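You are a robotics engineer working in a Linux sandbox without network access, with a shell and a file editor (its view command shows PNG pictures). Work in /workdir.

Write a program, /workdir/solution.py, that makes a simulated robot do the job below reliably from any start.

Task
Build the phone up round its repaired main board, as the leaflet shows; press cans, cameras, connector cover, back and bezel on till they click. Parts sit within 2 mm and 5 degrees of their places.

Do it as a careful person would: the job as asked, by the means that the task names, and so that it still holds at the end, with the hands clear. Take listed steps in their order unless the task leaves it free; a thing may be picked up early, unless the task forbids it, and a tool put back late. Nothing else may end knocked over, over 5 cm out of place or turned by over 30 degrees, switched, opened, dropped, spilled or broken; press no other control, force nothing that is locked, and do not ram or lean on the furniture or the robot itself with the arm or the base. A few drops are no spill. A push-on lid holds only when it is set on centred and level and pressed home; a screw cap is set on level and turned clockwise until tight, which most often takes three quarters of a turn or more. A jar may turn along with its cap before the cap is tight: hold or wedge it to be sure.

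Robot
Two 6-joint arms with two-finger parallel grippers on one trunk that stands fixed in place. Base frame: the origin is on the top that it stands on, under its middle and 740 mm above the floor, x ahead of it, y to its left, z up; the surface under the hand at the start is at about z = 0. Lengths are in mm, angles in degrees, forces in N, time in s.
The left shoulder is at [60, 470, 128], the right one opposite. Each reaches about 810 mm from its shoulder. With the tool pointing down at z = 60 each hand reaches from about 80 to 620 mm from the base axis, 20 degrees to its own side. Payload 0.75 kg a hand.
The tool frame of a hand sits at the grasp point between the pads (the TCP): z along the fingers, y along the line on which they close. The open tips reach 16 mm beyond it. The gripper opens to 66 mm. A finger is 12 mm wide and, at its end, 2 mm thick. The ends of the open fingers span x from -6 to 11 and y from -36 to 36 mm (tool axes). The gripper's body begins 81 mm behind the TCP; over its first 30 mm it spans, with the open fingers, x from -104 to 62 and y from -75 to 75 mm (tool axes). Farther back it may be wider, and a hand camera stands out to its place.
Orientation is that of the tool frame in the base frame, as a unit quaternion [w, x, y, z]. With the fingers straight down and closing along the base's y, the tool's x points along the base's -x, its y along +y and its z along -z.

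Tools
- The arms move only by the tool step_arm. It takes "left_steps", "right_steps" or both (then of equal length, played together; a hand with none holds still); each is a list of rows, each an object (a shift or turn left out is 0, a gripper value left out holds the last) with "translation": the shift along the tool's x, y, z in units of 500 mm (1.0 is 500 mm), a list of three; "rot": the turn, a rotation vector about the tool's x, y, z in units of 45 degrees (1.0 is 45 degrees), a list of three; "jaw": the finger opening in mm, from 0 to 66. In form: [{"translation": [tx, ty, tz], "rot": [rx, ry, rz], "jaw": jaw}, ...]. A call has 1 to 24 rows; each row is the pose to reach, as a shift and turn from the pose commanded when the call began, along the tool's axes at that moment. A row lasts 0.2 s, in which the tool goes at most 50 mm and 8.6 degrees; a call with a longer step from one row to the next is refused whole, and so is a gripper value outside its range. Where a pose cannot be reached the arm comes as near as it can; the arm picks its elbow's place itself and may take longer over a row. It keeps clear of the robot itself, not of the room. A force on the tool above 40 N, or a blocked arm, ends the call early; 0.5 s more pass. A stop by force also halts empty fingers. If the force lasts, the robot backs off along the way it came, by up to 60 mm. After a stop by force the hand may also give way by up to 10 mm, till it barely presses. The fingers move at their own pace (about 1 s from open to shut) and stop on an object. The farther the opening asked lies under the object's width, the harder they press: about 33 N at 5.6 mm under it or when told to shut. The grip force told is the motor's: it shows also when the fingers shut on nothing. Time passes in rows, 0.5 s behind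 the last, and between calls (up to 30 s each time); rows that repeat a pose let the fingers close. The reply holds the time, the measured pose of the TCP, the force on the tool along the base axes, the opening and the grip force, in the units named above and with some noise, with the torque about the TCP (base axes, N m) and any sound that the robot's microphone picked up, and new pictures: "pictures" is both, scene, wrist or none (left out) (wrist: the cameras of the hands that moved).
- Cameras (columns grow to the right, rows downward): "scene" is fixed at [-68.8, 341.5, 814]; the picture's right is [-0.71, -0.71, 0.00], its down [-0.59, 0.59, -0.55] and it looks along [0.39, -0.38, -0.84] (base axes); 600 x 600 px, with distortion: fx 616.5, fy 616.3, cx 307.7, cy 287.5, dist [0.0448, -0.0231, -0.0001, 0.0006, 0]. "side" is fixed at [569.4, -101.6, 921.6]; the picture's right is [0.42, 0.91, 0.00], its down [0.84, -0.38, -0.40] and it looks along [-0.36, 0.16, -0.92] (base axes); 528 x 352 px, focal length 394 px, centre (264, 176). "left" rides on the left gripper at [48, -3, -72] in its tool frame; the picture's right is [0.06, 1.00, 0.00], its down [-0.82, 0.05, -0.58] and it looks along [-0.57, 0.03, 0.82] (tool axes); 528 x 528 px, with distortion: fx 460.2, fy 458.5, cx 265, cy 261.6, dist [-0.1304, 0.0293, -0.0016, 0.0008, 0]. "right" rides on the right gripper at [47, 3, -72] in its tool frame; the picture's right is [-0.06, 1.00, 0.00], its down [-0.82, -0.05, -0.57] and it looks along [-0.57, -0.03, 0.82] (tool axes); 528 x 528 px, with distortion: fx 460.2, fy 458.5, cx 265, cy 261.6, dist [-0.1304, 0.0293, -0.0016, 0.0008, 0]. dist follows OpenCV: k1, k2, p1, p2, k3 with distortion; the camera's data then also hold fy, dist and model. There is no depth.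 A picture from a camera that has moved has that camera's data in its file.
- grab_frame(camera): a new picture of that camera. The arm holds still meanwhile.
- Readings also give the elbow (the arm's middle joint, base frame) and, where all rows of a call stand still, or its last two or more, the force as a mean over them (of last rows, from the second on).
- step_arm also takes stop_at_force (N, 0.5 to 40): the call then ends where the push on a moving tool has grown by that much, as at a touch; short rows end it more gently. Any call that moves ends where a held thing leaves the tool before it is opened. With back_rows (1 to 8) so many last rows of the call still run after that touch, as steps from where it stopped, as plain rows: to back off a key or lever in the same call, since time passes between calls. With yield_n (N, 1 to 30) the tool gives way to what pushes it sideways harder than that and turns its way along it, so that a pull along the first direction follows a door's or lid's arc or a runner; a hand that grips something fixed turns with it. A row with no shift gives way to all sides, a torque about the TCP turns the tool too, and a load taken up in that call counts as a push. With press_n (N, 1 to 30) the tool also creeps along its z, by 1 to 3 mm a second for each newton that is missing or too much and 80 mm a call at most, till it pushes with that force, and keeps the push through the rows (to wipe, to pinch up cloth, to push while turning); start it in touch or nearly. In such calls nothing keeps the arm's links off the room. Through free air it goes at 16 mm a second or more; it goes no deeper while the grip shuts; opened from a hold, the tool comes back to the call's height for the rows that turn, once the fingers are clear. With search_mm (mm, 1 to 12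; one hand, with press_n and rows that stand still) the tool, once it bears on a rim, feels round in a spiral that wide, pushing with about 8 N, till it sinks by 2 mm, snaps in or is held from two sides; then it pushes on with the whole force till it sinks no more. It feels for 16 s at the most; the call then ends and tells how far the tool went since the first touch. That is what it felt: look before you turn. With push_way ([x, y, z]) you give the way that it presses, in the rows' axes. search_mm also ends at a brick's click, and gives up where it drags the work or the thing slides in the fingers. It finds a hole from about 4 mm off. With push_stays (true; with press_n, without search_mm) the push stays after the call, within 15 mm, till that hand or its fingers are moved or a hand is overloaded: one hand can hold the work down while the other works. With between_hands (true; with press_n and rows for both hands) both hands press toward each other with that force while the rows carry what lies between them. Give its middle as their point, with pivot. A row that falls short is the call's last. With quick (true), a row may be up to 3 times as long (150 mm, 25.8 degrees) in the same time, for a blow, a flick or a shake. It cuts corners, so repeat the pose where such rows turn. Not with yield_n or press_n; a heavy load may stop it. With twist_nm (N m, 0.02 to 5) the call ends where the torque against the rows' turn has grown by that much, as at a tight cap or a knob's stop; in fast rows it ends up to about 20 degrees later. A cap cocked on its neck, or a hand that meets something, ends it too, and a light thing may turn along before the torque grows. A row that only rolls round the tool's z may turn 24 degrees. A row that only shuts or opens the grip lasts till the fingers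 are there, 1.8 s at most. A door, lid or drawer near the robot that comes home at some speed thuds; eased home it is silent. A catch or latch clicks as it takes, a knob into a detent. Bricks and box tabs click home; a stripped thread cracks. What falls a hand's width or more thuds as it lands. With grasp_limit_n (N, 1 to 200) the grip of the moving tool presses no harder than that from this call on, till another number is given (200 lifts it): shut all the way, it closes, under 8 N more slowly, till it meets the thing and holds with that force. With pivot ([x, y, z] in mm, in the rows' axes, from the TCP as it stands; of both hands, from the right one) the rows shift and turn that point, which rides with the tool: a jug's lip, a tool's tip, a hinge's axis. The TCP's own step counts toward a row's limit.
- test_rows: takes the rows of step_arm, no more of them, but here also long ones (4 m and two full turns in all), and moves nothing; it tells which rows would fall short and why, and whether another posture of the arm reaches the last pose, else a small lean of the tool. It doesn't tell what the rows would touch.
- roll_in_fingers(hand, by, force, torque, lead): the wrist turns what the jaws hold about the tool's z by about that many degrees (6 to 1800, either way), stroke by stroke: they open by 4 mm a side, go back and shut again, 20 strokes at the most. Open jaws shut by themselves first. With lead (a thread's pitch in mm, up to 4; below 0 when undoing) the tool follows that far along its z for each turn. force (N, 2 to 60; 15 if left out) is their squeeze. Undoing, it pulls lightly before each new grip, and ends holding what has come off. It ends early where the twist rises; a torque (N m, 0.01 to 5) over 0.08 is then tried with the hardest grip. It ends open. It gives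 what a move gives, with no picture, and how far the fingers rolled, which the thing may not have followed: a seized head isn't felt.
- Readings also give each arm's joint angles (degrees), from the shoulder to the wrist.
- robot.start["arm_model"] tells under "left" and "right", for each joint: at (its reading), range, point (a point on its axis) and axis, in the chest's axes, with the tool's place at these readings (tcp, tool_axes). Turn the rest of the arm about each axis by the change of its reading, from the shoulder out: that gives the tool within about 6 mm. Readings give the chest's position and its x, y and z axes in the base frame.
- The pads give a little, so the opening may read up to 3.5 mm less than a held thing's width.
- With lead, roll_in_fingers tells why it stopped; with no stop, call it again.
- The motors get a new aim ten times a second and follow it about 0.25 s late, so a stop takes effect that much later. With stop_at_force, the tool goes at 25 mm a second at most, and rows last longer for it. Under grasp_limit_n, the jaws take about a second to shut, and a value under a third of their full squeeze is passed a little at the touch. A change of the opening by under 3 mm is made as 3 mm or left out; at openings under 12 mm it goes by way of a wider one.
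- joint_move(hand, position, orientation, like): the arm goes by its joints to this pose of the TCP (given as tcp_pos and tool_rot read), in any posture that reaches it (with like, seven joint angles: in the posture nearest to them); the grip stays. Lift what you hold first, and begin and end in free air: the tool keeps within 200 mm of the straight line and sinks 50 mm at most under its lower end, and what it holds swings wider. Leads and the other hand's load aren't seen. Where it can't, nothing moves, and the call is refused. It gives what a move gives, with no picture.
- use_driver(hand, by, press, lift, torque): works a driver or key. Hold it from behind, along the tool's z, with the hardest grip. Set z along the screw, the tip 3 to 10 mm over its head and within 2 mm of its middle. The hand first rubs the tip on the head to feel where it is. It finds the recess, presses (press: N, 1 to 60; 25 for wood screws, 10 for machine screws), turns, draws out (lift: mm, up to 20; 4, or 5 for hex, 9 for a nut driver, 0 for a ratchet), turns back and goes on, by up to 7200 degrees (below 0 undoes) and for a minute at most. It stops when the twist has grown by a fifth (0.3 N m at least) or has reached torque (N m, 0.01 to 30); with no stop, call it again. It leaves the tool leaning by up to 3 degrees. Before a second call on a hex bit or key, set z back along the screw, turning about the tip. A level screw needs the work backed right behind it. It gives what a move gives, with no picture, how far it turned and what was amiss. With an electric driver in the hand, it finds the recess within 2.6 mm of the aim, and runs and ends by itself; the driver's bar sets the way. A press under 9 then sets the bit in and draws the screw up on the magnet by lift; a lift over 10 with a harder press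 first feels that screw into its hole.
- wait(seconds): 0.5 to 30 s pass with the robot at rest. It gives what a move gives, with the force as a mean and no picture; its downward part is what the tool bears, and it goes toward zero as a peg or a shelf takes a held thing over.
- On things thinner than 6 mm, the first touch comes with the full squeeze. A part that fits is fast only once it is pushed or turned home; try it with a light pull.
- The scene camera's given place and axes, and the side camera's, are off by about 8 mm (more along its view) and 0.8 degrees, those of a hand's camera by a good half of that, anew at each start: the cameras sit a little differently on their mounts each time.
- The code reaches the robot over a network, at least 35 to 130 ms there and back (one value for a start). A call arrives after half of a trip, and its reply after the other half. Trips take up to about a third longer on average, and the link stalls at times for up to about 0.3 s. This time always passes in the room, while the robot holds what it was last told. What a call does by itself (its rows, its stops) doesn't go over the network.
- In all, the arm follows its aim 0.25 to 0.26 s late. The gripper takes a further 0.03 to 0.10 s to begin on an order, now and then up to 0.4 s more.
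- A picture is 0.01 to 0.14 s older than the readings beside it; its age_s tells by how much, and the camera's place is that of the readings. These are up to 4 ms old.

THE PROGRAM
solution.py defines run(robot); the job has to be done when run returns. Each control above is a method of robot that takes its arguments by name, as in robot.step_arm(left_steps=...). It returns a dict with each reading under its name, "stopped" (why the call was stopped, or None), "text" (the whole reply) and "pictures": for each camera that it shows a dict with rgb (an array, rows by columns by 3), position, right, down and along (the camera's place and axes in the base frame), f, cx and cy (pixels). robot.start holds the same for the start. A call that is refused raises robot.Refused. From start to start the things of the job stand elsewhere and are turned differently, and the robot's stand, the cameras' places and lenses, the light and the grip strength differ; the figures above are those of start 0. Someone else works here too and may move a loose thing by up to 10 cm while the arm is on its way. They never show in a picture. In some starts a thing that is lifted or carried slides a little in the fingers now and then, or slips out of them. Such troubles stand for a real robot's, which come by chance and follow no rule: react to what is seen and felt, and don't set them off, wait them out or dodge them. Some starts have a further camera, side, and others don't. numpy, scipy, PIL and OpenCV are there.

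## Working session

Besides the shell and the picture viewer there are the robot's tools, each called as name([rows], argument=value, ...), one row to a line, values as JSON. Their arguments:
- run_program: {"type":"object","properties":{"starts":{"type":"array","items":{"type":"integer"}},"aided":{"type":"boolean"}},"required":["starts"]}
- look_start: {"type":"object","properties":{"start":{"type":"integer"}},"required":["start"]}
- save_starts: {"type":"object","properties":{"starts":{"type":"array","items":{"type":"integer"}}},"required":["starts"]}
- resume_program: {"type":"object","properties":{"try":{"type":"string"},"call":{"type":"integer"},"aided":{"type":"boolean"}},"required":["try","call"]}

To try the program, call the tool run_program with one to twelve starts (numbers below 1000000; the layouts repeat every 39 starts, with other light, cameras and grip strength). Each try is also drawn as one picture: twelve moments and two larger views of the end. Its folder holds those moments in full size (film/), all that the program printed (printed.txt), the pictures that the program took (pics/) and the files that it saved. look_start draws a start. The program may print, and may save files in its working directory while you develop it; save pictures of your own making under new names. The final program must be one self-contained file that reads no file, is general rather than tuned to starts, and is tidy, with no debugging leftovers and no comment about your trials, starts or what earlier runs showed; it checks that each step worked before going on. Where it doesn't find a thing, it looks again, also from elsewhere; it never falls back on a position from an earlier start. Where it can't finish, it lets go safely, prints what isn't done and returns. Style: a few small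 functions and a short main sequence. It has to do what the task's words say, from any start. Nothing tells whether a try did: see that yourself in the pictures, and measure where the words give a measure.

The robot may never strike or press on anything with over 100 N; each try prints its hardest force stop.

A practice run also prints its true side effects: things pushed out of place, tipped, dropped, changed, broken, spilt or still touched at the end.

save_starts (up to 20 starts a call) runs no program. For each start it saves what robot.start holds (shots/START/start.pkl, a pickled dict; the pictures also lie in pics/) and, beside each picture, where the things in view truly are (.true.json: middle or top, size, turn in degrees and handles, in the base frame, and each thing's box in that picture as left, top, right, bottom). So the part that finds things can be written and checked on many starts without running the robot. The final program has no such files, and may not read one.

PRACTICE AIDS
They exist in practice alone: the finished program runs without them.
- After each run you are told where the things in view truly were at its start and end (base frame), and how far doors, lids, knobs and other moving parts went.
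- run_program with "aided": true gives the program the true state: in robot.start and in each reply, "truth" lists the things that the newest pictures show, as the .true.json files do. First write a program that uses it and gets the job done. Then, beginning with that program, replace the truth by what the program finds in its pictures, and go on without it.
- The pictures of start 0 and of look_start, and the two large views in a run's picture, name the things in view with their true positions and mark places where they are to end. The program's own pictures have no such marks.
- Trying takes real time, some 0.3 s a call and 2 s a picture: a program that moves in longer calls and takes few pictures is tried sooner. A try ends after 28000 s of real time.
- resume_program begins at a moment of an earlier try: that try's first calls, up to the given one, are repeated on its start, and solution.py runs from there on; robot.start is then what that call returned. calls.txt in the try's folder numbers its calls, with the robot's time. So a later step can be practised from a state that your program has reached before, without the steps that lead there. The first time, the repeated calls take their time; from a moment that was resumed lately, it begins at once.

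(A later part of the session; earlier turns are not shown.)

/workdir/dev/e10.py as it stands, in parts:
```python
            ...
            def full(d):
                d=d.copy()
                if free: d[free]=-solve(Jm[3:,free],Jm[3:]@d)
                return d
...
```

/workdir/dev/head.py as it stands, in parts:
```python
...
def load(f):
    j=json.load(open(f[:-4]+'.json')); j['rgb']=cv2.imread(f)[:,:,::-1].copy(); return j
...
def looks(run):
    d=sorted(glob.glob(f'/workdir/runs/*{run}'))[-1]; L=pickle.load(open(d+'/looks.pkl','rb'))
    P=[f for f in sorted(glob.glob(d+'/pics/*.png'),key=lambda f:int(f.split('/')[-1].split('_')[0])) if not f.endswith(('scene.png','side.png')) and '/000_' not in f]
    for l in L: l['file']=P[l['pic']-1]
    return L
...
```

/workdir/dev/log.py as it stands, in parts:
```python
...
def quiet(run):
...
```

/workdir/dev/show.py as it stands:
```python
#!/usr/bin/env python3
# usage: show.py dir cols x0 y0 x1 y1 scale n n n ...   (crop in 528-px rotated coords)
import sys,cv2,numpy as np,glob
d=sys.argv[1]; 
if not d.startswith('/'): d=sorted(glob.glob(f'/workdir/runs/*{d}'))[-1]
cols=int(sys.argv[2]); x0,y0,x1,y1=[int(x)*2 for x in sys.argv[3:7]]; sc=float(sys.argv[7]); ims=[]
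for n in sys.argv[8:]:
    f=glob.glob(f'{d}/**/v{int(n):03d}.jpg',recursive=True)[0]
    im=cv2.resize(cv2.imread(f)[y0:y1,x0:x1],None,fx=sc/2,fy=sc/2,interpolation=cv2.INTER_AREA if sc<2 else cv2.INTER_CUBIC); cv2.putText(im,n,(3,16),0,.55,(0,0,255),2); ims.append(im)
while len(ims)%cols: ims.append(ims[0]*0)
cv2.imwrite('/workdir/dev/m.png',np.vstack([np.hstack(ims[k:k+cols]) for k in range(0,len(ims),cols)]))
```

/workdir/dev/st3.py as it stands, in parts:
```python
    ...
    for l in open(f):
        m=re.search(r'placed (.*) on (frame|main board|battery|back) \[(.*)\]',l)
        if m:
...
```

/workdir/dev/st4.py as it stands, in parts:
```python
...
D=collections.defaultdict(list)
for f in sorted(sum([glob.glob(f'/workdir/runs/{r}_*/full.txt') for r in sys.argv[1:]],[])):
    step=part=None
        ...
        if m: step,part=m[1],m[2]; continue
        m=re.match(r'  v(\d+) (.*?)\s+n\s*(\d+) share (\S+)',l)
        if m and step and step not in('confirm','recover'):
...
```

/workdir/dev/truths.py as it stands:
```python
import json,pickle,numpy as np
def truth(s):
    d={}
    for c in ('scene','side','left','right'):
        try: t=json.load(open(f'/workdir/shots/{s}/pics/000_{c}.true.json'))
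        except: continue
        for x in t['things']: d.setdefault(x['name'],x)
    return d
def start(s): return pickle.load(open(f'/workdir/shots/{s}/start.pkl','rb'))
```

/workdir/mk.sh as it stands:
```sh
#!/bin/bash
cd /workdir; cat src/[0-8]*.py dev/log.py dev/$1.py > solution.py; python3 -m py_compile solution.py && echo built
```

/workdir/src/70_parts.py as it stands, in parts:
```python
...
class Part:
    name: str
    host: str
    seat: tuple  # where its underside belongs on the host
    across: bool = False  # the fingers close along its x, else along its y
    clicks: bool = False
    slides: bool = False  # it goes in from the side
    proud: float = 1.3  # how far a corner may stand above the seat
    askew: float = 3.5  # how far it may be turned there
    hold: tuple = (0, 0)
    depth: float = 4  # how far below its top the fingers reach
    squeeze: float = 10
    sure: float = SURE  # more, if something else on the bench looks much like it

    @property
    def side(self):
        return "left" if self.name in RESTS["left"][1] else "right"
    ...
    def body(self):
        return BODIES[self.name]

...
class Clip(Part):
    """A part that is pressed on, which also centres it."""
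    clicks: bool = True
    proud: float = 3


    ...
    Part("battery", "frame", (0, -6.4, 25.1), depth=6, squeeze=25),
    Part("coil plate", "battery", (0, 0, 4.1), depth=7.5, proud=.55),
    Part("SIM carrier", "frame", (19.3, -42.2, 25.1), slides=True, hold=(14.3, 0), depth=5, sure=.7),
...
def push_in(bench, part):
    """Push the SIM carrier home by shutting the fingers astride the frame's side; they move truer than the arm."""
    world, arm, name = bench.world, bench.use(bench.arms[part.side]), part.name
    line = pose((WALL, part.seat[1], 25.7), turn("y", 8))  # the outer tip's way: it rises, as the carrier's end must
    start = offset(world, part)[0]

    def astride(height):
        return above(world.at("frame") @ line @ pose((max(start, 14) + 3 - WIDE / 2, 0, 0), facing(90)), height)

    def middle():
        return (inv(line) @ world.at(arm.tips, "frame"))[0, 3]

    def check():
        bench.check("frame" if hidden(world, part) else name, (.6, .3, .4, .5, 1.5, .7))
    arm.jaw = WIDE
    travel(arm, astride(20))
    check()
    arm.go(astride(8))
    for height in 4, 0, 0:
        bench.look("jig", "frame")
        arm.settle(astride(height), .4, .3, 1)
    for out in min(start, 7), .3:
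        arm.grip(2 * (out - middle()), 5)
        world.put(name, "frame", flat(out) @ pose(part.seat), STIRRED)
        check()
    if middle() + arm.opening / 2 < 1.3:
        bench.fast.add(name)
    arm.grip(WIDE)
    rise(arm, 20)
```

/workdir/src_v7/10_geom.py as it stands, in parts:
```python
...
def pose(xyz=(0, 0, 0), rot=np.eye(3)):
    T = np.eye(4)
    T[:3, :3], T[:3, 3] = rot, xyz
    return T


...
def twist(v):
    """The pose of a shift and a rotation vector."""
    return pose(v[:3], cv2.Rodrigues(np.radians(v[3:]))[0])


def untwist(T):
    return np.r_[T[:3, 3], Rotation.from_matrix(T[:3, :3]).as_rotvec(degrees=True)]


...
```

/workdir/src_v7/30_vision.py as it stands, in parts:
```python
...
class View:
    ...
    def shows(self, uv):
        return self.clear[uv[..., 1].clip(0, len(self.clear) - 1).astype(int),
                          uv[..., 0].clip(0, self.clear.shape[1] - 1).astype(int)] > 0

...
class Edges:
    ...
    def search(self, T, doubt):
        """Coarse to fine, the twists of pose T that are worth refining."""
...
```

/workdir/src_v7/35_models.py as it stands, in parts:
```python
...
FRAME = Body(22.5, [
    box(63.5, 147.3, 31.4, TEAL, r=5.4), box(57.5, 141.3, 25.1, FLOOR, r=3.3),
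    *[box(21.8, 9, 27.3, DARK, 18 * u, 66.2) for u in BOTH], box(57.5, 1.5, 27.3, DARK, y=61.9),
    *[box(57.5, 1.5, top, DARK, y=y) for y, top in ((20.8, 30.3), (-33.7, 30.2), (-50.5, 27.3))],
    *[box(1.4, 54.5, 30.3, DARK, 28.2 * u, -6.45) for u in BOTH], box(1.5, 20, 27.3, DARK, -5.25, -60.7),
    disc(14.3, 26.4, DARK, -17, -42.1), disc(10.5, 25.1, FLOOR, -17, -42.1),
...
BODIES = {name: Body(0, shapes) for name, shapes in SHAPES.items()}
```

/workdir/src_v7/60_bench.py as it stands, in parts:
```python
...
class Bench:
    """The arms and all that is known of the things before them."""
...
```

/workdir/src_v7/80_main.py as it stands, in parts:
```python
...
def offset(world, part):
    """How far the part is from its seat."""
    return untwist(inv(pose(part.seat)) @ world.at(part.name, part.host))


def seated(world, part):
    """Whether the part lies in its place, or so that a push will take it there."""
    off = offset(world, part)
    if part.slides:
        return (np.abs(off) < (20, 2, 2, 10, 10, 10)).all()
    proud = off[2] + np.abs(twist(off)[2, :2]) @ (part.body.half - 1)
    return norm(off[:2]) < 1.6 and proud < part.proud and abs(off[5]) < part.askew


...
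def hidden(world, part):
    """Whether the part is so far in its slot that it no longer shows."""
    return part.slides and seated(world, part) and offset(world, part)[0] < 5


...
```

```bash
cd /workdir && python3 dev/show.py 054_start83 3 250 350 850 900 0.75 158 162 168 && cp dev/m.png dev/m1.png; grep -h -B1 -A0 "ok pushed\|BAD pushed" runs/05[24]_*/full.txt | grep pushed | cut -c1-100 | head -30; for f in runs/05[24]_*/full.txt runs/048_*/full.txt; do awk '/== push_in/{f=1} f&&/SIM carrier  /{printf "%s ", $0 ~ /share/ ? substr($0,index($0,"share")-5,16) : ""} /pushed/{print ""; exit}' $f; done
```

```text
  ok pushed [0.3 0.  0.  0.  0.  0. ]
  ok pushed [ 0.3  0.   0.   0.  -0.   0. ]
  ok pushed [ 0.3 -0.   0.   0.  -0.   0. ]
  ok pushed [ 0.3 -0.   0.   0.  -0.   0. ]
  ok pushed [ 0.3  0.   0.  -0.  -0.   0. ]
  ok pushed [0.3 0.  0.  0.  0.  0. ]
  ok pushed [ 0.3  0.   0.  -0.   0.  -0. ]
  ok pushed [ 0.3 -0.  -0.  -0.  -0.   0. ]
  ok pushed [ 0.3 -0.   0.   0.   0.   0. ]
  ok pushed [ 0.3  0.   0.   0.  -0.  -0. ]
  ok pushed [ 0.3  0.  -0.  -0.  -0.  -0. ]
  ok pushed [ 0.3  0.   0.  -0.   0.   0. ]
  ok pushed [ 0.3  0.  -0.  -0.   0.  -0. ]
  ok pushed [ 0.3  0.  -0.   0.   0.   0. ]
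  ok pushed [ 0.3 -0.   0.  -0.  -0.  -0. ]
  ok pushed [ 0.3 -0.   0.   0.  -0.  -0. ]
  ok pushed [ 0.3  0.   0.   0.  -0.   0. ]
  ok pushed [ 0.3 -0.   0.  -0.  -0.   0. ]
  ok pushed [ 0.3  0.  -0.  -0.  -0.   0. ]
  ok pushed [0.3 0.  0.  0.  0.  0. ]
  ok pushed [ 0.3 -0.  -0.  -0.   0.  -0. ]
  ok pushed [ 0.3  0.   0.  -0.  -0.   0. ]
 137 share 0.87    53 share 0.83  
 128 share 0.84    57 share 0.68    57 share 0.68  
 140 share 0.90    35 share 0.80  
 135 share 0.88    51 share 0.94  
 136 share 0.84    50 share 0.81  
 134 share 0.88    49 share 0.85  
 135 share 0.83    52 share 0.85  
 135 share 0.88    49 share 0.71    49 share 0.72  
 134 share 0.73   134 share 0.74    51 share 0.86  
 134 share 0.86    55 share 0.83  
 145 share 0.84    52 share 0.84  
 134 share 0.84    82 share 0.57    78 share 0.64  
  94 share 0.85    54 share 0.84  
 135 share 0.87    53 share 0.76    57 share 0.79  
 140 share 0.86    54 share 0.84  
 140 share 0.89    21 share 0.55    21 share 0.74  
 140 share 0.88    48 share 0.42    52 share 0.45    69 share 0.67    69 share 0.68    55 share 0.59    55 share 0.65   269 share 0.47   355 share 0.50   253 share 0.38   235 share 0.46   258 share 0.47   252 share 0.44   210 share 0.46   198 share 0.47   247 share 0.57   262 share 0.55   262 share 0.53   258 share 0.51   143 share 0.55   131 share 0.57   236 share 0.34   209 share 0.37   358 share 0.46   359 share 0.45   268 share 0.40   267 share 0.39   231 share 0.48   228 share 0.48   283 share 0.50   290 share 0.49   193 share 0.54   233 share 0.54   232 share 0.51   231 share 0.51   206 share 0.54   204 share 0.52   291 share 0.30   278 share 0.30   262 share 0.42   251 share 0.39   264 share 0.41   251 share 0.40   225 share 0.54   239 share 0.53   254 share 0.36   227 share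 0.28   269 share 0.37   227 share 0.29   184 share 0.68   179 share 0.69   107 share 0.72   124 share 0.55   163 share 0.68   158 share 0.70   156 share 0.65   156 share 0.64   158 share 0.50   158 share 0.55   175 share 0.64   175 share 0.64   179 share 0.53   179 share 0.53   294 share 0.39   291 share 0.39   356 share 0.48   356 share 0.47   261 share 0.51   233 share 0.50   226 share 0.52   260 share 0.53   272 share 0.47   246 share 0.48   227 share 0.54   260 share 0.55   298 share 0.36   300 share 0.21   360 share 0.28   298 share 0.31   200 share 0.40   194 share 0.41   205 share 0.50   205 share 0.50   227 share 0.52   256 share 0.53   265 share 0.48   322 share 0.46   298 share 0.40   227 share 0.21   298 share 0.37   227 share 0.21   206 share 0.52   178 share 0.51   248 share 0.52    67 share 0.70    82 share 0.73    82 share 0.73    15 share 0.54    15 share 0.61    25 share 0.24    25 share 0.66   216 share 0.54   272 share 0.50   240 share 0.45   211 share 0.47   260 share 0.60   266 share 0.55   270 share 0.45   214 share 0.34   255 share 0.51   246 share 0.39   332 share 0.37   268 share 0.39   266 share 0.46   265 share 0.44   148 share 0.34   186 share 0.43   271 share 0.37   242 share 0.41   226 share 0.31   172 share 0.36   272 share 0.37   242 share 0.41   257 share 0.42   247 share 0.45   257 share 0.42   247 share 0.44   223 share 0.21   247 share 0.28   170 share 0.40   166 share 0.42   223 share 0.32   255 share 0.30   233 share 0.33   249 share 0.34   231 share 0.29   240 share 0.31   272 share 0.27   274 share 0.25   313 share 0.26   311 share 0.26   281 share 0.43   269 share 0.45   280 share 0.43   269 share 0.45    72 share 0.42    70 share 0.42    75 share 0.42    96 share 0.32   171 share 0.33   161 share 0.36   170 share 0.32   155 share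 0.28   289 share 0.30   294 share 0.29   311 share 0.25   312 share 0.24   258 share 0.40   261 share 0.40   262 share 0.39   261 share 0.39   176 share 0.40   189 share 0.46   275 share 0.35   271 share 0.34   354 share 0.51   354 share 0.51   354 share 0.51   354 share 0.52   351 share 0.39   352 share 0.39   360 share 0.37   360 share 0.39   355 share 0.38   354 share 0.38   354 share 0.39   354 share 0.40   138 share 0.41   172 share 0.46   136 share 0.40   136 share 0.40   351 share 0.45   349 share 0.46   329 share 0.43   329 share 0.43   298 share 0.36   298 share 0.36   130 share 0.40   130 share 0.40   136 share 0.43   136 share 0.44   354 share 0.33   354 share 0.33   360 share 0.44   360 share 0.44   354 share 0.36   354 share 0.36   357 share 0.46   327 share 0.47   156 share 0.44   133 share 0.45   202 share 0.46   201 share 0.46   113 share 0.40   113 share 0.39   336 share 0.38   336 share 0.37   139 share 0.35   116 share 0.44   143 share 0.50   171 share 0.50   238 share 0.46   250 share 0.46   139 share 0.88    50 share 0.76    50 share 0.85  
 135 share 0.85    52 share 0.30    52 share 0.32    70 share 0.70    70 share 0.69    55 share 0.56    55 share 0.56    29 share 0.87  
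 136 share 0.87    54 share 0.72    54 share 0.72  
 137 share 0.87    53 share 0.86  
 143 share 0.88    53 share 0.84  
 138 share 0.88    55 share 0.83  
 138 share 0.86    49 share 0.86  
 135 share 0.90    50 share 0.89  
 141 share 0.87    51 share 0.85  
 134 share 0.85    57 share 0.79  
 139 share 0.84    60 share 0.80  
 139 share 0.86    49 share 0.78  
 138 share 0.86    55 share 0.76  
 138 share 0.86    49 share 0.86  
 136 share 0.90    70 share 0.77  
 139 share 0.85    53 share 0.86  
```

View /workdir/dev/m1.png

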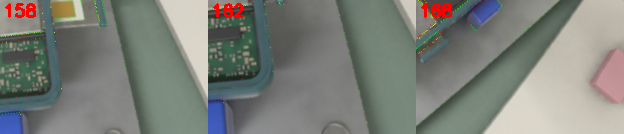

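```bash
cd /workdir && cat dev/show.py | head -20; python3 dev/show.py 054_start83 3 200 220 400 400 2.2 158 162 168 && cp dev/m.png dev/m1.png;  python3 dev/show.py 054_start86 3 200 220 400 400 2.2 157 161 167 && python3 -c "
import cv2,numpy as np
cv2.imwrite('dev/m1.png',np.vstack([cv2.imread('dev/m1.png'),cv2.imread('dev/m.png')]))"
```

```text
#!/usr/bin/env python3
# usage: show.py dir cols x0 y0 x1 y1 scale n n n ...   (crop in 528-px rotated coords)
import sys,cv2,numpy as np,glob
d=sys.argv[1]; 
if not d.startswith('/'): d=sorted(glob.glob(f'/workdir/runs/*{d}'))[-1]
cols=int(sys.argv[2]); x0,y0,x1,y1=[int(x)*2 for x in sys.argv[3:7]]; sc=float(sys.argv[7]); ims=[]
for n in sys.argv[8:]:
    f=glob.glob(f'{d}/**/v{int(n):03d}.jpg',recursive=True)[0]
    im=cv2.resize(cv2.imread(f)[y0:y1,x0:x1],None,fx=sc/2,fy=sc/2,interpolation=cv2.INTER_AREA if sc<2 else cv2.INTER_CUBIC); cv2.putText(im,n,(3,16),0,.55,(0,0,255),2); ims.append(im)
while len(ims)%cols: ims.append(ims[0]*0)
cv2.imwrite('/workdir/dev/m.png',np.vstack([np.hstack(ims[k:k+cols]) for k in range(0,len(ims),cols)]))
```

View /workdir/dev/m1.png

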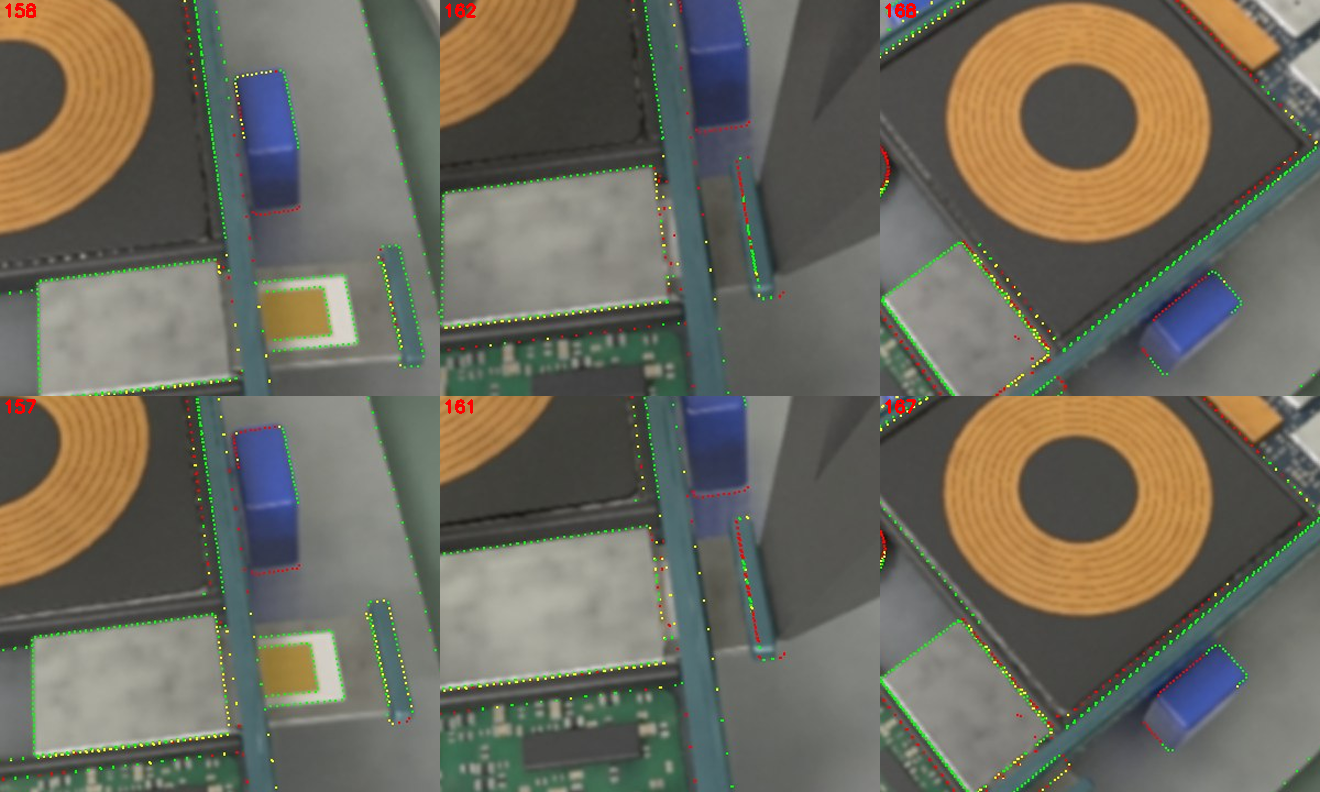

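```bash
cd /workdir && awk '/== place.*coil plate/{f=1} f' runs/054_start84/full.txt | grep -v "jig \|push" | cut -c1-150 | head -60
```

```text
== place t=1164 coil plate right
  v138 frame            n 246 share 0.67 [ 0.11  0.11  0.01 -0.01  0.   -0.03] sd [0.53 0.42 0.6  0.24] 0.1s g0
  v138 frame            n 248 share 0.67 [ 0.12  0.13  0.03 -0.01  0.01 -0.04] sd [0.8  0.73 0.6  0.56] 0.2s g1
  v138 battery          n  16 share 0.58 [ 0.04 -0.    0.02 -0.02  0.04 -0.01] sd [0.28 0.23 0.33 0.28] 0.1s g2
  v138 battery          n  16 share 0.82 [ 0.42  0.02  0.05 -0.03  0.07 -0.01] sd [0.66 0.64 0.33 0.57] 0.1s g2
  ok nudged battery [ 0.42  0.02  0.05 -0.03  0.07 -0.01] 0.58->0.82
  v138 coil plate       n 363 share 0.90 [ 0.01 -0.    0.    0.01 -0.02 -0.01] sd [0.04 0.04 0.08 0.13] 0.0s g2
  v139 frame            n 222 share 0.71 [ 0.03  0.08  0.02 -0.    0.01  0.  ] sd [0.18 0.18 0.29 0.12] 0.1s g2
  v139 frame            n 222 share 0.71 [ 0.04  0.12  0.06 -0.    0.01 -0.01] sd [0.63 0.63 0.29 0.51] 0.1s g1
  v139 battery          n  16 share 0.80 [ 0.05 -0.01  0.01 -0.02 -0.01  0.03] sd [0.2  0.22 0.27 0.48] 0.0s g2
  v139 coil plate       n 373 share 0.89 [ 0.01 -0.    0.    0.01 -0.01 -0.01] sd [0.03 0.03 0.06 0.1 ] 0.0s g1
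  settle 4s [-0.77 -1.75 -8.84 -0.61  0.31 -0.02] -> [-0.03 -0.24 -0.04 -0.54  0.21 -0.14]
  v140 frame            n 250 share 0.68 [ 0.03 -0.08 -0.   -0.    0.    0.01] sd [0.16 0.16 0.25 0.1 ] 0.1s g0
  v140 frame            n 250 share 0.70 [ 0.01 -0.26  0.01 -0.    0.    0.13] sd [0.62 0.62 0.25 0.51] 0.2s g0
  v140 battery          n   9 share nan None sd [0.18 0.2  0.24 0.46] 0.0s g0
  v140 coil plate       n 369 share 0.87 [ 0.   -0.    0.    0.01 -0.   -0.01] sd [0.03 0.02 0.06 0.09] 0.0s g1
  settle 7s [ 0.03 -0.14 -1.04 -0.45  0.15 -0.04] -> [ 0.01 -0.04 -0.36 -0.46  0.31 -0.13]
  v141 frame            n 270 share 0.71 [-0.06 -0.02 -0.02 -0.   -0.   -0.  ] sd [0.13 0.15 0.18 0.08] 0.1s g2
  v141 frame            n 250 share 0.72 [-0.1  -0.11 -0.01  0.    0.    0.16] sd [0.61 0.62 0.18 0.51] 0.2s g0
  v141 battery          n   8 share nan None sd [0.18 0.2  0.21 0.46] 0.0s g0
  v141 coil plate       n 368 share 0.87 [ 0.   -0.    0.    0.   -0.01 -0.01] sd [0.02 0.02 0.05 0.08] 0.0s g0
  settle 0s [-0.    0.02 -0.36 -0.46  0.31 -0.12] -> [-0.    0.02 -0.36 -0.46  0.31 -0.12]
  v142 frame            n 435 share 0.66 [ 0.08 -0.29  0.07 -0.    0.    0.01] sd [0.24 0.25 0.19 0.21] 0.1s g2
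  v142 frame            n 432 share 0.67 [ 0.08 -0.32  0.06  0.    0.    0.03] sd [0.65 0.65 0.19 0.54] 0.2s g0
  v142 battery          n   1 share nan None sd [0.28 0.28 0.21 0.51] 0.0s g0
  v142 coil plate       n 282 share 0.85 [-0.05  0.01  0.41  0.26  0.31 -1.52] sd [1.04 1.04 0.73 2.55] 0.3s g0
BAD placed coil plate on battery [-0.03 -0.01  0.38  0.23  0.27 -1.47]
== drag t=1191 coil plate right
  v143 frame            n 485 share 0.60 [-0.02  0.01  0.   -0.    0.   -0.06] sd [0.24 0.28 0.14 0.23] 0.1s g0
  v143 frame            n 485 share 0.60 [-0.02  0.01  0.   -0.    0.   -0.07] sd [0.65 0.66 0.14 0.55] 0.2s g0
  v143 battery          n  10 share nan None sd [0.33 0.34 0.2  0.53] 0.0s g0
  v143 coil plate       n 276 share 0.79 [ 0.01  0.25  0.07  0.02 -0.12  0.03] sd [0.3  0.3  0.27 0.55] 0.1s g0
  v143 coil plate       n 276 share 0.79 [ 0.    0.26  0.06  0.02 -0.09  0.04] sd [0.67 0.67 0.27 0.74] 0.1s g0
  v144 frame            n 468 share 0.60 [ 0.02 -0.01  0.01  0.    0.    0.02] sd [0.11 0.13 0.14 0.1 ] 0.1s g1
  v144 frame            n 468 share 0.60 [ 0.02 -0.02  0.   -0.    0.    0.05] sd [0.61 0.61 0.14 0.51] 0.2s g2
  v144 battery          n  30 share 0.50 [ 0.1  -0.33  0.   -0.02  0.1   0.45] sd [0.3  0.31 0.2  0.52] 0.1s g0
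  v144 battery          n  30 share 0.69 [ 0.2  -2.18  0.01  0.05  0.05  0.25] sd [0.67 0.67 0.2  0.72] 0.1s g0
  ok nudged battery [ 0.2  -2.18  0.01  0.05  0.05  0.25] 0.50->0.69
  v144 coil plate       n 286 share 0.77 [-0.08  1.68  0.07  0.   -0.08 -0.21] sd [0.6  0.29 0.2  0.64] 0.1s g0
  v144 coil plate       n 286 share 0.79 [-0.1   1.75  0.01  0.   -0.02  0.04] sd [0.85 0.66 0.2  0.81] 0.1s g2
  settle 4s [ -0.58  -1.22 -12.43  -0.53   0.47  -0.04] -> [-0.32  0.25  0.34 -0.2   0.11 -0.09]
  settle 13s [-0.32  0.25 -1.96 -0.2   0.11 -0.09] -> [-0.18 -0.2  -0.55 -0.32  0.31 -0.1 ]
  v145 frame            n 481 share 0.24 [-0.1  -0.08 -0.02  0.    0.    0.03] sd [0.22 0.23 0.12 0.21] 0.1s g1
  v145 frame            n 481 share 0.54 [ 0.77 -0.12  0.02 -0.    0.    0.03] sd [0.64 0.64 0.12 0.54] 0.2s g0
  ok nudged frame [ 0.77 -0.12  0.02 -0.    0.    0.03] 0.24->0.54
  v145 battery          n  14 share 0.06 [-0.    0.01  0.    0.01  0.01 -0.01] sd [0.35 0.24 0.2  0.43] 0.1s g0
  v145 battery          n  14 share 0.07 [ 0.    0.13  0.    0.01  0.01 -0.03] sd [0.7  0.65 0.2  0.66] 0.1s g2
  v145 coil plate       n 327 share 0.73 [-0.61  2.13  0.49  0.01 -0.03 -2.16] sd [2.52 2.51 1.02 2.54] 0.6s g1
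  v145 coil plate       n 327 share 0.73 [-0.61  2.13  0.49  0.02 -0.03 -2.14] sd [2.6  2.58 1.02 2.59] 0.5s g2
BAD dragged coil plate right [-0.51  2.15  0.47  0.01 -0.04 -4.69]
== drag t=1239 coil plate right
  v146 frame            n 474 share 0.60 [-0.1   0.04 -0.01 -0.    0.   -0.03] sd [0.23 0.24 0.12 0.23] 0.1s g1
  v146 frame            n 474 share 0.59 [-0.11  0.06 -0.   -0.    0.   -0.03] sd [0.64 0.65 0.12 0.55] 0.2s g1
  v146 battery          n   7 share nan None sd [0.4  0.31 0.2  0.47] 0.0s g0
  v146 coil plate       n 291 share 0.76 [-0.01 -0.01 -0.04 -0.04 -0.02 -0.03] sd [0.3  0.31 0.27 0.6 ] 0.1s g0
  v146 coil plate       n 291 share 0.76 [-0.01 -0.01 -0.04 -0.03 -0.02 -0.03] sd [0.67 0.67 0.27 0.78] 0.1s g0
  v147 frame            n 446 share 0.58 [ 0.03  0.07  0.02 -0.    0.    0.  ] sd [0.11 0.13 0.13 0.1 ] 0.1s g0
  v147 frame            n 446 share 0.59 [ 0.03  0.14  0.02 -0.    0.   -0.01] sd [0.61 0.61 0.13 0.51] 0.2s g2
  v147 battery          n   8 share nan None sd [0.38 0.27 0.19 0.47] 0.0s g0
  v147 coil plate       n 282 share 0.78 [ 0.01  0.06  0.02  0.02 -0.03  0.01] sd [0.08 0.09 0.2  0.58] 0.1s g0
```

```bash
cd /workdir && python3 dev/show.py 054_start84 3 130 110 420 380 1.6 142 144 146 && cp dev/m.png dev/m1.png; for f in runs/05[24]_*/full.txt runs/048_*/full.txt runs/03[89]_*/full.txt; do grep -h "placed coil" $f | head -1; done | cut -c1-90
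```

```text
  ok placed coil plate on battery [ 0.03 -0.18 -0.18  0.04 -0.37 -0.95]
  ok placed coil plate on battery [ 0.03  0.64 -0.32  0.2  -0.13  0.97]
  ok placed coil plate on battery [ 0.22  0.07  0.06  0.15 -0.36 -0.67]
  ok placed coil plate on battery [ 0.23 -0.1  -0.28 -0.05 -0.29  1.7 ]
  ok placed coil plate on battery [ 0.75  0.37  0.02  0.21 -0.35  1.48]
BAD placed coil plate on battery [ 1.61 -0.1   0.15  0.1  -1.3  -2.17]
  ok placed coil plate on battery [ 0.13 -0.21 -0.16  0.12 -0.16 -0.75]
  ok placed coil plate on battery [-0.18 -0.36 -0.11  0.07 -0.28  0.05]
  ok placed coil plate on battery [ 0.08 -0.15 -0.19 -0.01 -0.08  0.1 ]
  ok placed coil plate on battery [-0.02  0.02 -0.02  0.14 -0.22 -0.66]
  ok placed coil plate on battery [-0.03  0.13  0.07 -0.07  0.1  -0.14]
  ok placed coil plate on battery [-0.09  1.19  0.05  0.15 -0.03  0.94]
  ok placed coil plate on battery [-0.03  0.25 -0.15  0.07 -0.18  1.74]
  ok placed coil plate on battery [ 0.06  0.24 -0.2   0.07 -0.2  -1.01]
  ok placed coil plate on battery [ 0.09 -0.14 -0.23  0.15 -0.1  -0.76]
  ok placed coil plate on battery [ 0.06 -0.33 -0.12 -0.04 -0.26  1.89]
  ok placed coil plate on battery [ 0.19  0.11  0.05 -0.06 -0.34  0.95]
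BAD placed coil plate on battery [-0.03 -0.01  0.38  0.23  0.27 -1.47]
  ok placed coil plate on battery [-0.04 -0.18 -0.24  0.11 -0.12 -0.06]
  ok placed coil plate on battery [ 0.05  0.29 -0.04 -0.1  -0.21 -1.48]
  ok placed coil plate on battery [ 0.08  0.13 -0.04  0.13 -0.17 -0.34]
  ok placed coil plate on battery [-0.01 -0.16 -0.43  0.18 -0.19 -0.04]
  ok placed coil plate on battery [ 0.08 -0.26 -0.53 -0.13 -0.27  1.19]
  ok placed coil plate on battery [ 0.13  0.26 -0.23  0.07 -0.14 -0.81]
  ok placed coil plate on battery [ 0.32  0.11 -0.01 -0.13  0.19  0.09]
  ok placed coil plate on battery [-0.02 -0.06  0.04 -0.03 -0.03 -0.62]
  ok placed coil plate on battery [ 0.04 -0.4  -0.25  0.01 -0.34  0.68]
  ok placed coil plate on battery [ 0.13 -0.11 -0.3   0.13 -0.31 -0.38]
  ok placed coil plate on battery [ 0.16  0.44 -0.08 -0.02 -0.26 -0.76]
  ok placed coil plate on battery [ 0.09  0.02 -0.11  0.02 -0.22  0.68]
  ok placed coil plate on battery [-0.17  0.05 -0.05  0.   -0.05  0.03]
  ok placed coil plate on battery [ 0.19  0.51  0.09  0.07 -0.29  0.11]
  ok placed coil plate on battery [ 0.01 -0.27 -0.21 -0.02 -0.26 -0.9 ]
  ok placed coil plate on battery [ 0.21  0.09  0.03  0.01 -0.16 -0.68]
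  ok placed coil plate on battery [ 0.05  0.04 -0.07  0.11 -0.11  2.2 ]
  ok placed coil plate on battery [-0.1   0.14 -0.09 -0.03 -0.13 -2.34]
  ok placed coil plate on battery [ 0.01  0.19 -0.04  0.23 -0.38 -1.02]
  ok placed coil plate on battery [ 0.11 -0.08 -0.03  0.08 -0.38 -0.03]
  ok placed coil plate on battery [ 0.11  0.14 -0.14  0.07 -0.04 -0.91]
  ok placed coil plate on battery [ 0.25  0.42  0.01 -0.02 -0.17 -0.38]
  ok placed coil plate on battery [-0.22  0.18 -0.03  0.08  0.1  -0.06]
  ok placed coil plate on battery [-0.25  0.16 -0.03  0.04 -0.04  0.04]
  ok placed coil plate on battery [ 0.07  0.05 -0.24  0.02 -0.28  0.  ]
  ok placed coil plate on battery [ 0.06 -0.05 -0.02 -0.08 -0.15 -1.11]
  ok placed coil plate on battery [ 0.2   0.05 -0.1  -0.   -0.01 -0.67]
  ok placed coil plate on battery [0.06 0.4  0.18 0.16 0.03 0.39]
  ok placed coil plate on battery [-0.07 -0.13 -0.28 -0.06 -0.12 -0.55]
  ok placed coil plate on battery [-0.16 -0.13 -0.14 -0.04 -0.15 -0.25]
  ok placed coil plate on battery [-0.11 -0.03 -0.29 -0.02 -0.12  0.04]
  ok placed coil plate on battery [ 0.28  0.23  0.03  0.06 -0.23  1.06]
  ok placed coil plate on battery [ 0.09 -0.   -0.1   0.01 -0.19  1.17]
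  ok placed coil plate on battery [ 0.08 -0.25 -0.28 -0.14 -0.26  0.94]
  ok placed coil plate on battery [ 0.15  0.09  0.18  1.27  0.18 -0.01]
  ok placed coil plate on battery [ 0.08  0.15 -0.14  0.14 -0.17  1.22]
  ok placed coil plate on battery [ 0.03  0.51 -0.28  0.11 -0.27  1.02]
  ok placed coil plate on battery [ 0.17  0.13  0.12  0.2  -0.51  1.45]
```

View /workdir/dev/m1.png

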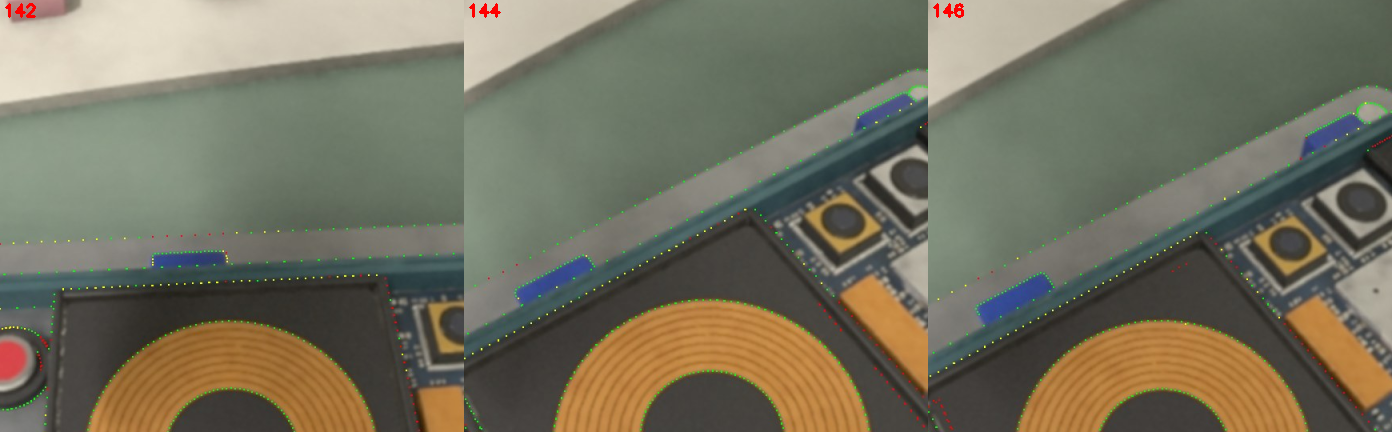

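```bash
cd /workdir/dev && cat > st5.py <<'E'
from head import *
import re,collections,pickle
D=collections.defaultdict(list)
fs=sorted(sum([glob.glob(f'/workdir/runs/{r}_*/full.txt') for r in sys.argv[1:]],[]))
C=[]
for f in fs:
    txt=open(f).read().split('\n')
    for i,l in enumerate(txt):
        m=re.search(r'placed (.*) on (frame|main board|battery|back) \[(.*)\]',l)
        if m:
            v=np.array(m[3].split(),float); h=BODIES[m[1]].half-1
            pr=v[2]+np.abs(twist(v)[2,:2])@h
            D[m[1]].append((round(norm(v[:2])+pr,2),round(norm(v[:2]),2)))
            if m[1]=='coil plate' and not any(f==c[0] for c in C):
                no=int(re.search(r'v(\d+)',[x for x in txt[i-4:i] if x.startswith('  v')][-1])[1])
                L=[k for k in pickle.load(open(f.replace('full.txt','looks.pkl'),'rb')) if k['no']==no and k['name']=='coil plate'][0]
                o=untwist(inv(pose((0,-6.4,29.2)))@inv(L['scene']['frame'])@L['pose']); C.append((f,o))
for n,d in D.items(): print('%-16s'%n,len(d),[tuple(map(float,x)) for x in sorted(d)[-5:]])
A=np.array([c[1] for c in C]); print(np.median(A,0),A.std(0))
s=[(round(float(norm(o[:2])+o[2]+np.abs(twist(o)[2,:2])@(26.8,25.9)),2),f[14:28],o) for f,o in C]
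for x in sorted(s,key=lambda x:-x[0])[:8]: print(*x)
print(sorted(A[:,2].round(2).tolist())[:5], {n:len(b.points) for n,b in {**BODIES,'frame':FRAME}.items()})
E
python3 st5.py 038 039 048 052 054
```

```text
main board       57 [(0.52, 0.34), (0.56, 0.62), (0.59, 0.56), (0.65, 0.34), (0.74, 1.26)]
large can        57 [(0.92, 0.31), (0.99, 0.21), (0.99, 0.39), (1.0, 0.29), (1.01, 0.42)]
small can        57 [(1.37, 1.02), (1.48, 0.77), (1.49, 1.03), (1.61, 0.94), (1.63, 1.14)]
large camera     57 [(0.69, 0.53), (0.77, 0.6), (0.77, 0.64), (0.84, 0.5), (0.9, 0.51)]
small camera     57 [(0.75, 0.45), (0.75, 0.66), (0.77, 0.67), (0.9, 0.71), (1.19, 1.23)]
connector cover  56 [(1.09, 0.54), (1.1, 0.59), (1.25, 0.62), (1.25, 0.63), (1.46, 1.21)]
coin motor       56 [(0.33, 0.47), (0.38, 0.52), (0.39, 0.5), (0.39, 0.57), (0.49, 0.57)]
earpiece         56 [(0.55, 0.49), (0.55, 0.64), (0.61, 0.75), (0.63, 0.47), (0.64, 0.63)]
charging board   52 [(0.45, 0.59), (0.46, 0.59), (0.48, 0.33), (0.57, 0.64), (1.18, 1.33)]
loudspeaker      56 [(0.3, 0.42), (0.31, 0.34), (0.36, 0.3), (0.39, 0.64), (0.54, 0.41)]
battery          56 [(0.58, 0.68), (0.6, 0.2), (0.65, 0.39), (0.73, 0.46), (1.11, 1.05)]
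coil plate       56 [(0.8, 0.54), (1.01, 0.17), (1.11, 0.84), (1.33, 1.19), (2.43, 1.61)]
back             54 [(1.86, 0.43), (1.86, 0.64), (1.9, 0.46), (1.99, 0.54), (2.16, 0.93)]
bezel            54 [(1.54, 0.75), (1.56, 0.63), (1.61, 0.83), (1.63, 0.96), (1.67, 0.8)]
[-0.02 -0.03 -0.38  0.07  0.29 -0.06] [0.25 0.27 0.21 0.21 0.21 0.93]
2.08 039_start54/fu [-0.03  0.99  0.13  1.59  0.51 -0.09]
1.43 052_start75/fu [ 0.91 -0.21  0.02  0.21 -0.81 -2.52]
0.52 038_start4/ful [-0.58  0.33 -0.3  -0.02  0.31  0.24]
0.51 038_start31/fu [-0.36  0.37 -0.34  0.11  0.61 -0.05]
0.46 039_start41/fu [-0.32  0.43 -0.37 -0.05  0.58  0.4 ]
0.46 048_start66/fu [-0.25  0.35 -0.13  0.03  0.31  0.05]
0.46 054_start87/fu [ 0.07  0.16 -0.04  0.14  0.55 -0.3 ]
0.45 048_start64/fu [ 0.17  0.41 -0.16  0.11  0.23 -0.26]
[-0.81, -0.81, -0.8, -0.74, -0.71] {'main board': 1542, 'large can': 348, 'small can': 176, 'large camera': 180, 'small camera': 184, 'connector cover': 156, 'coin motor': 120, 'earpiece': 150, 'charging board': 384, 'loudspeaker': 348, 'battery': 313, 'coil plate': 540, 'SIM carrier': 360, 'back': 344, 'bezel': 408, 'frame': 2065}
```

```bash
cd /workdir/dev && cat > st6.py <<'E'
# shares of the part in the check that follows its release, and in later confirms
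from head import *
import re,collections
D=collections.defaultdict(list)
for f in sorted(sum([glob.glob(f'/workdir/runs/{r}_*/full.txt') for r in sys.argv[1:]],[])):
    txt=open(f).read().split('\n')
    for i,l in enumerate(txt):
        m=re.search(r'placed (.*) on (frame|main board|battery|back) ',l) or re.search(r'^(.*): the .* is not where',l)
        if m:
            s=[x for x in txt[i-3:i] if x.startswith('  v') and m[1] in x]
            if s: D[m[1]].append((max(float(re.search(r'share (\S+)',x)[1]) for x in s),f[14:26].split('/')[0].replace('_start',':'),s[-1].split()[0]))
for n,d in D.items(): print('%-16s'%n,len(d),'median %.2f'%np.median([x[0] for x in d]),sorted(d)[:5])
E
python3 st6.py 048 052 054; grep -A22 "charging board is not where" ../runs/054_start80/full.txt ../runs/052_start99/full.txt | grep "v[0-9]* charging" | cut -c1-140
```

```text
main board       35 median 0.82 [(0.76, '054:87', 'v020'), (0.79, '052:76', 'v021'), (0.8, '048:60', 'v020'), (0.8, '048:64', 'v020'), (0.8, '048:66', 'v020')]
large can        35 median 0.93 [(0.89, '052:73', 'v030'), (0.89, '052:74', 'v030'), (0.89, '054:82', 'v030'), (0.89, '054:87', 'v030'), (0.9, '052:88', 'v031')]
small can        35 median 0.94 [(0.8, '052:99', 'v042'), (0.8, '054:82', 'v042'), (0.82, '054:87', 'v042'), (0.84, '048:69', 'v042'), (0.86, '052:90', 'v043')]
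large camera     35 median 0.74 [(0.64, '048:59', 'v054'), (0.64, '048:64', 'v054'), (0.64, '052:99', 'v054'), (0.65, '048:65', 'v056'), (0.65, '054:79', 'v057')]
small camera     35 median 0.69 [(0.6, '048:63', 'v068'), (0.62, '054:86', 'v066'), (0.64, '048:59', 'v066'), (0.64, '048:64', 'v066'), (0.64, '048:68', 'v066')]
connector cover  35 median 0.91 [(0.43, '048:69', 'v078'), (0.55, '052:99', 'v078'), (0.6, '052:110', 'v079'), (0.6, '054:79', 'v081'), (0.61, '052:78', 'v078')]
coin motor       34 median 0.91 [(0.87, '052:76', 'v094'), (0.88, '048:59', 'v090'), (0.88, '048:64', 'v099'), (0.88, '054:83', 'v091'), (0.88, '054:89', 'v090')]
earpiece         34 median 0.93 [(0.51, '054:83', 'v101'), (0.54, '052:88', 'v101'), (0.56, '054:86', 'v100'), (0.86, '054:79', 'v103'), (0.87, '054:82', 'v100')]
charging board   34 median 0.54 [(0.44, '054:80', 'v110'), (0.45, '052:73', 'v110'), (0.45, '052:99', 'v110'), (0.46, '054:84', 'v112'), (0.47, '052:75', 'v112')]
loudspeaker      34 median 0.81 [(0.71, '048:67', 'v120'), (0.71, '052:108', 'v120'), (0.72, '048:65', 'v122'), (0.73, '052:78', 'v122'), (0.73, '054:92', 'v120')]
battery          34 median 0.87 [(0.84, '052:74', 'v130'), (0.84, '052:99', 'v137'), (0.84, '054:85', 'v130'), (0.85, '048:66', 'v130'), (0.85, '052:77', 'v130')]
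coil plate       34 median 0.85 [(0.76, '052:75', 'v142'), (0.78, '048:68', 'v140'), (0.79, '052:99', 'v147'), (0.8, '048:60', 'v140'), (0.8, '052:108', 'v140')]
back             32 median 0.85 [(0.81, '054:81', 'v172'), (0.82, '048:68', 'v172'), (0.83, '048:65', 'v195'), (0.84, '048:67', 'v172'), (0.84, '052:101', 'v172')]
bezel            32 median 0.88 [(0.74, '054:85', 'v184'), (0.8, '052:77', 'v184'), (0.81, '052:74', 'v184'), (0.81, '054:87', 'v184'), (0.84, '052:75', 'v189')]
SIM carrier      2 median 0.39 [(0.32, '054:86', 'v161'), (0.45, '054:83', 'v162')]
../runs/054_start80/full.txt-  v116 charging board   n 199 share 0.80 [-0.21 -0.52 -0.09 -0.72  0.31  0.87] sd [1.52 1.52 0.55 5.  ] 0.2s g1
../runs/054_start80/full.txt-  v117 charging board   n 230 share 0.76 [-0.07  0.06 -0.15 -0.06  0.17  0.06] sd [0.15 0.14 0.5  0.47] 0.0s g2
../runs/054_start80/full.txt-  v117 charging board   n 230 share 0.76 [-0.11  0.11 -0.11  0.09  0.17  0.05] sd [0.62 0.62 0.5  0.69] 0.1s g2
../runs/052_start99/full.txt-  v116 charging board   n 237 share 0.73 [-0.31 -0.07 -0.06 -0.21  0.37  0.03] sd [1.55 1.54 0.58 5.  ] 0.3s g0
../runs/052_start99/full.txt-  v116 charging board   n 237 share 0.73 [-0.32 -0.07 -0.06 -0.23  0.38  0.06] sd [1.66 1.66 0.58 5.03] 0.3s g0
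../runs/052_start99/full.txt-  v117 charging board   n 237 share 0.71 [-0.02  0.02 -0.03  0.12  0.19 -0.  ] sd [0.15 0.13 0.52 0.48] 0.0s g2
```

```bash
cd /workdir && python3 - <<'E'
def sub(p,a,b):
    s=open(p).read(); assert s.count(a)==1,(p,a,s.count(a)); open(p,'w').write(s.replace(a,b))
P='src/70_parts.py'; M='src/80_main.py'
sub(P,"    proud: float = 1.3  # how far a corner may stand above the seat\n","    leeway: float = 1.4  # its shift from the seat and the height of a corner above it, added up\n")
sub(P,"    proud: float = 3\n","    leeway: float = 3.5\n")
sub(P,'Part("coil plate", "battery", (0, 0, 4.1), depth=7.5, proud=.55),','Part("coil plate", "frame", (0, -6.4, 28.9), depth=7.5, askew=5),')
sub(M,'''    proud = off[2] + np.abs(twist(off)[2, :2]) @ (part.body.half - 1)
    return norm(off[:2]) < 1.6 and proud < part.proud and abs(off[5]) < part.askew
''','''    shift, proud = norm(off[:2]), off[2] + np.abs(twist(off)[2, :2]) @ (part.body.half - 1)
    return shift < 1.6 and shift + proud < part.leeway and abs(off[5]) < part.askew
''')
sub(M,'''    """Whether the part is so far in its slot that it no longer shows."""
    return part.slides and seated(world, part) and offset(world, part)[0] < 5
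''','''    """Whether the carrier is so far in its slot that its card no longer shows."""
    return part.slides and seated(world, part) and offset(world, part)[0] < 10
''')
sub(P,"    for out in min(start, 7), .3:\n","    for out in (out for out in (11.5, 6, .3) if out < max(start, 1)):\n")
E
sed -n '/^def push_in/,$p' src/70_parts.py; grep -h "SIM carrier  " runs/054_start8[0-2]/full.txt | tail -3; grep -h -A0 "== push_in" runs/054_*/full.txt | wc -l
```

```text
def push_in(bench, part):
    """Push the SIM carrier home by shutting the fingers astride the frame's side; they move truer than the arm."""
    world, arm, name = bench.world, bench.use(bench.arms[part.side]), part.name
    line = pose((WALL, part.seat[1], 25.7), turn("y", 8))  # the outer tip's way: it rises, as the carrier's end must
    start = offset(world, part)[0]

    def astride(height):
        return above(world.at("frame") @ line @ pose((max(start, 14) + 3 - WIDE / 2, 0, 0), facing(90)), height)

    def middle():
        return (inv(line) @ world.at(arm.tips, "frame"))[0, 3]

    def check():
        bench.check("frame" if hidden(world, part) else name, (.6, .3, .4, .5, 1.5, .7))
    arm.jaw = WIDE
    travel(arm, astride(20))
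    check()
    arm.go(astride(8))
    for height in 4, 0, 0:
        bench.look("jig", "frame")
        arm.settle(astride(height), .4, .3, 1)
    for out in (out for out in (11.5, 6, .3) if out < max(start, 1)):
        arm.grip(2 * (out - middle()), 5)
        world.put(name, "frame", flat(out) @ pose(part.seat), STIRRED)
        check()
    if middle() + arm.opening / 2 < 1.3:
        bench.fast.add(name)
    arm.grip(WIDE)
    rise(arm, 20)
  v157 SIM carrier      n 140 share 0.89 [ 0.37  0.06  0.11 -0.3   0.15 -0.06] sd [0.79 0.33 0.6  0.83] 0.1s g0
  v161 SIM carrier      n  21 share 0.55 [-1.34  0.06 -0.04  0.   -0.17  0.06] sd [0.64 0.37 0.42 0.73] 0.1s g1
  v161 SIM carrier      n  21 share 0.74 [-1.43  0.24  0.01 -0.01 -0.22  0.26] sd [0.87 0.7  0.42 0.89] 0.1s g2
23
```

```bash
cd /workdir && cat > dev/e38.py <<'E'
PARTS=PARTS[10:13]
_ck=Bench.check
def _ck2(self,name,spread):
    try: _ck(self,name,spread)
    finally:
        if name=='SIM carrier' and self.world.parent[name]=='frame': print('sim %.1f share %.2f n %d'%(offset(self.world,PARTS[-1])[0],LOOKS[-1]['share'],0),end='; ')
Bench.check=_ck2
_lg=let_go
def let_go(b,part,host,seat): _lg(b,part,host,seat); print(part.name,offset(b.world,part))
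run=quiet(run)
E
./mk.sh e38
```

```text
built
```

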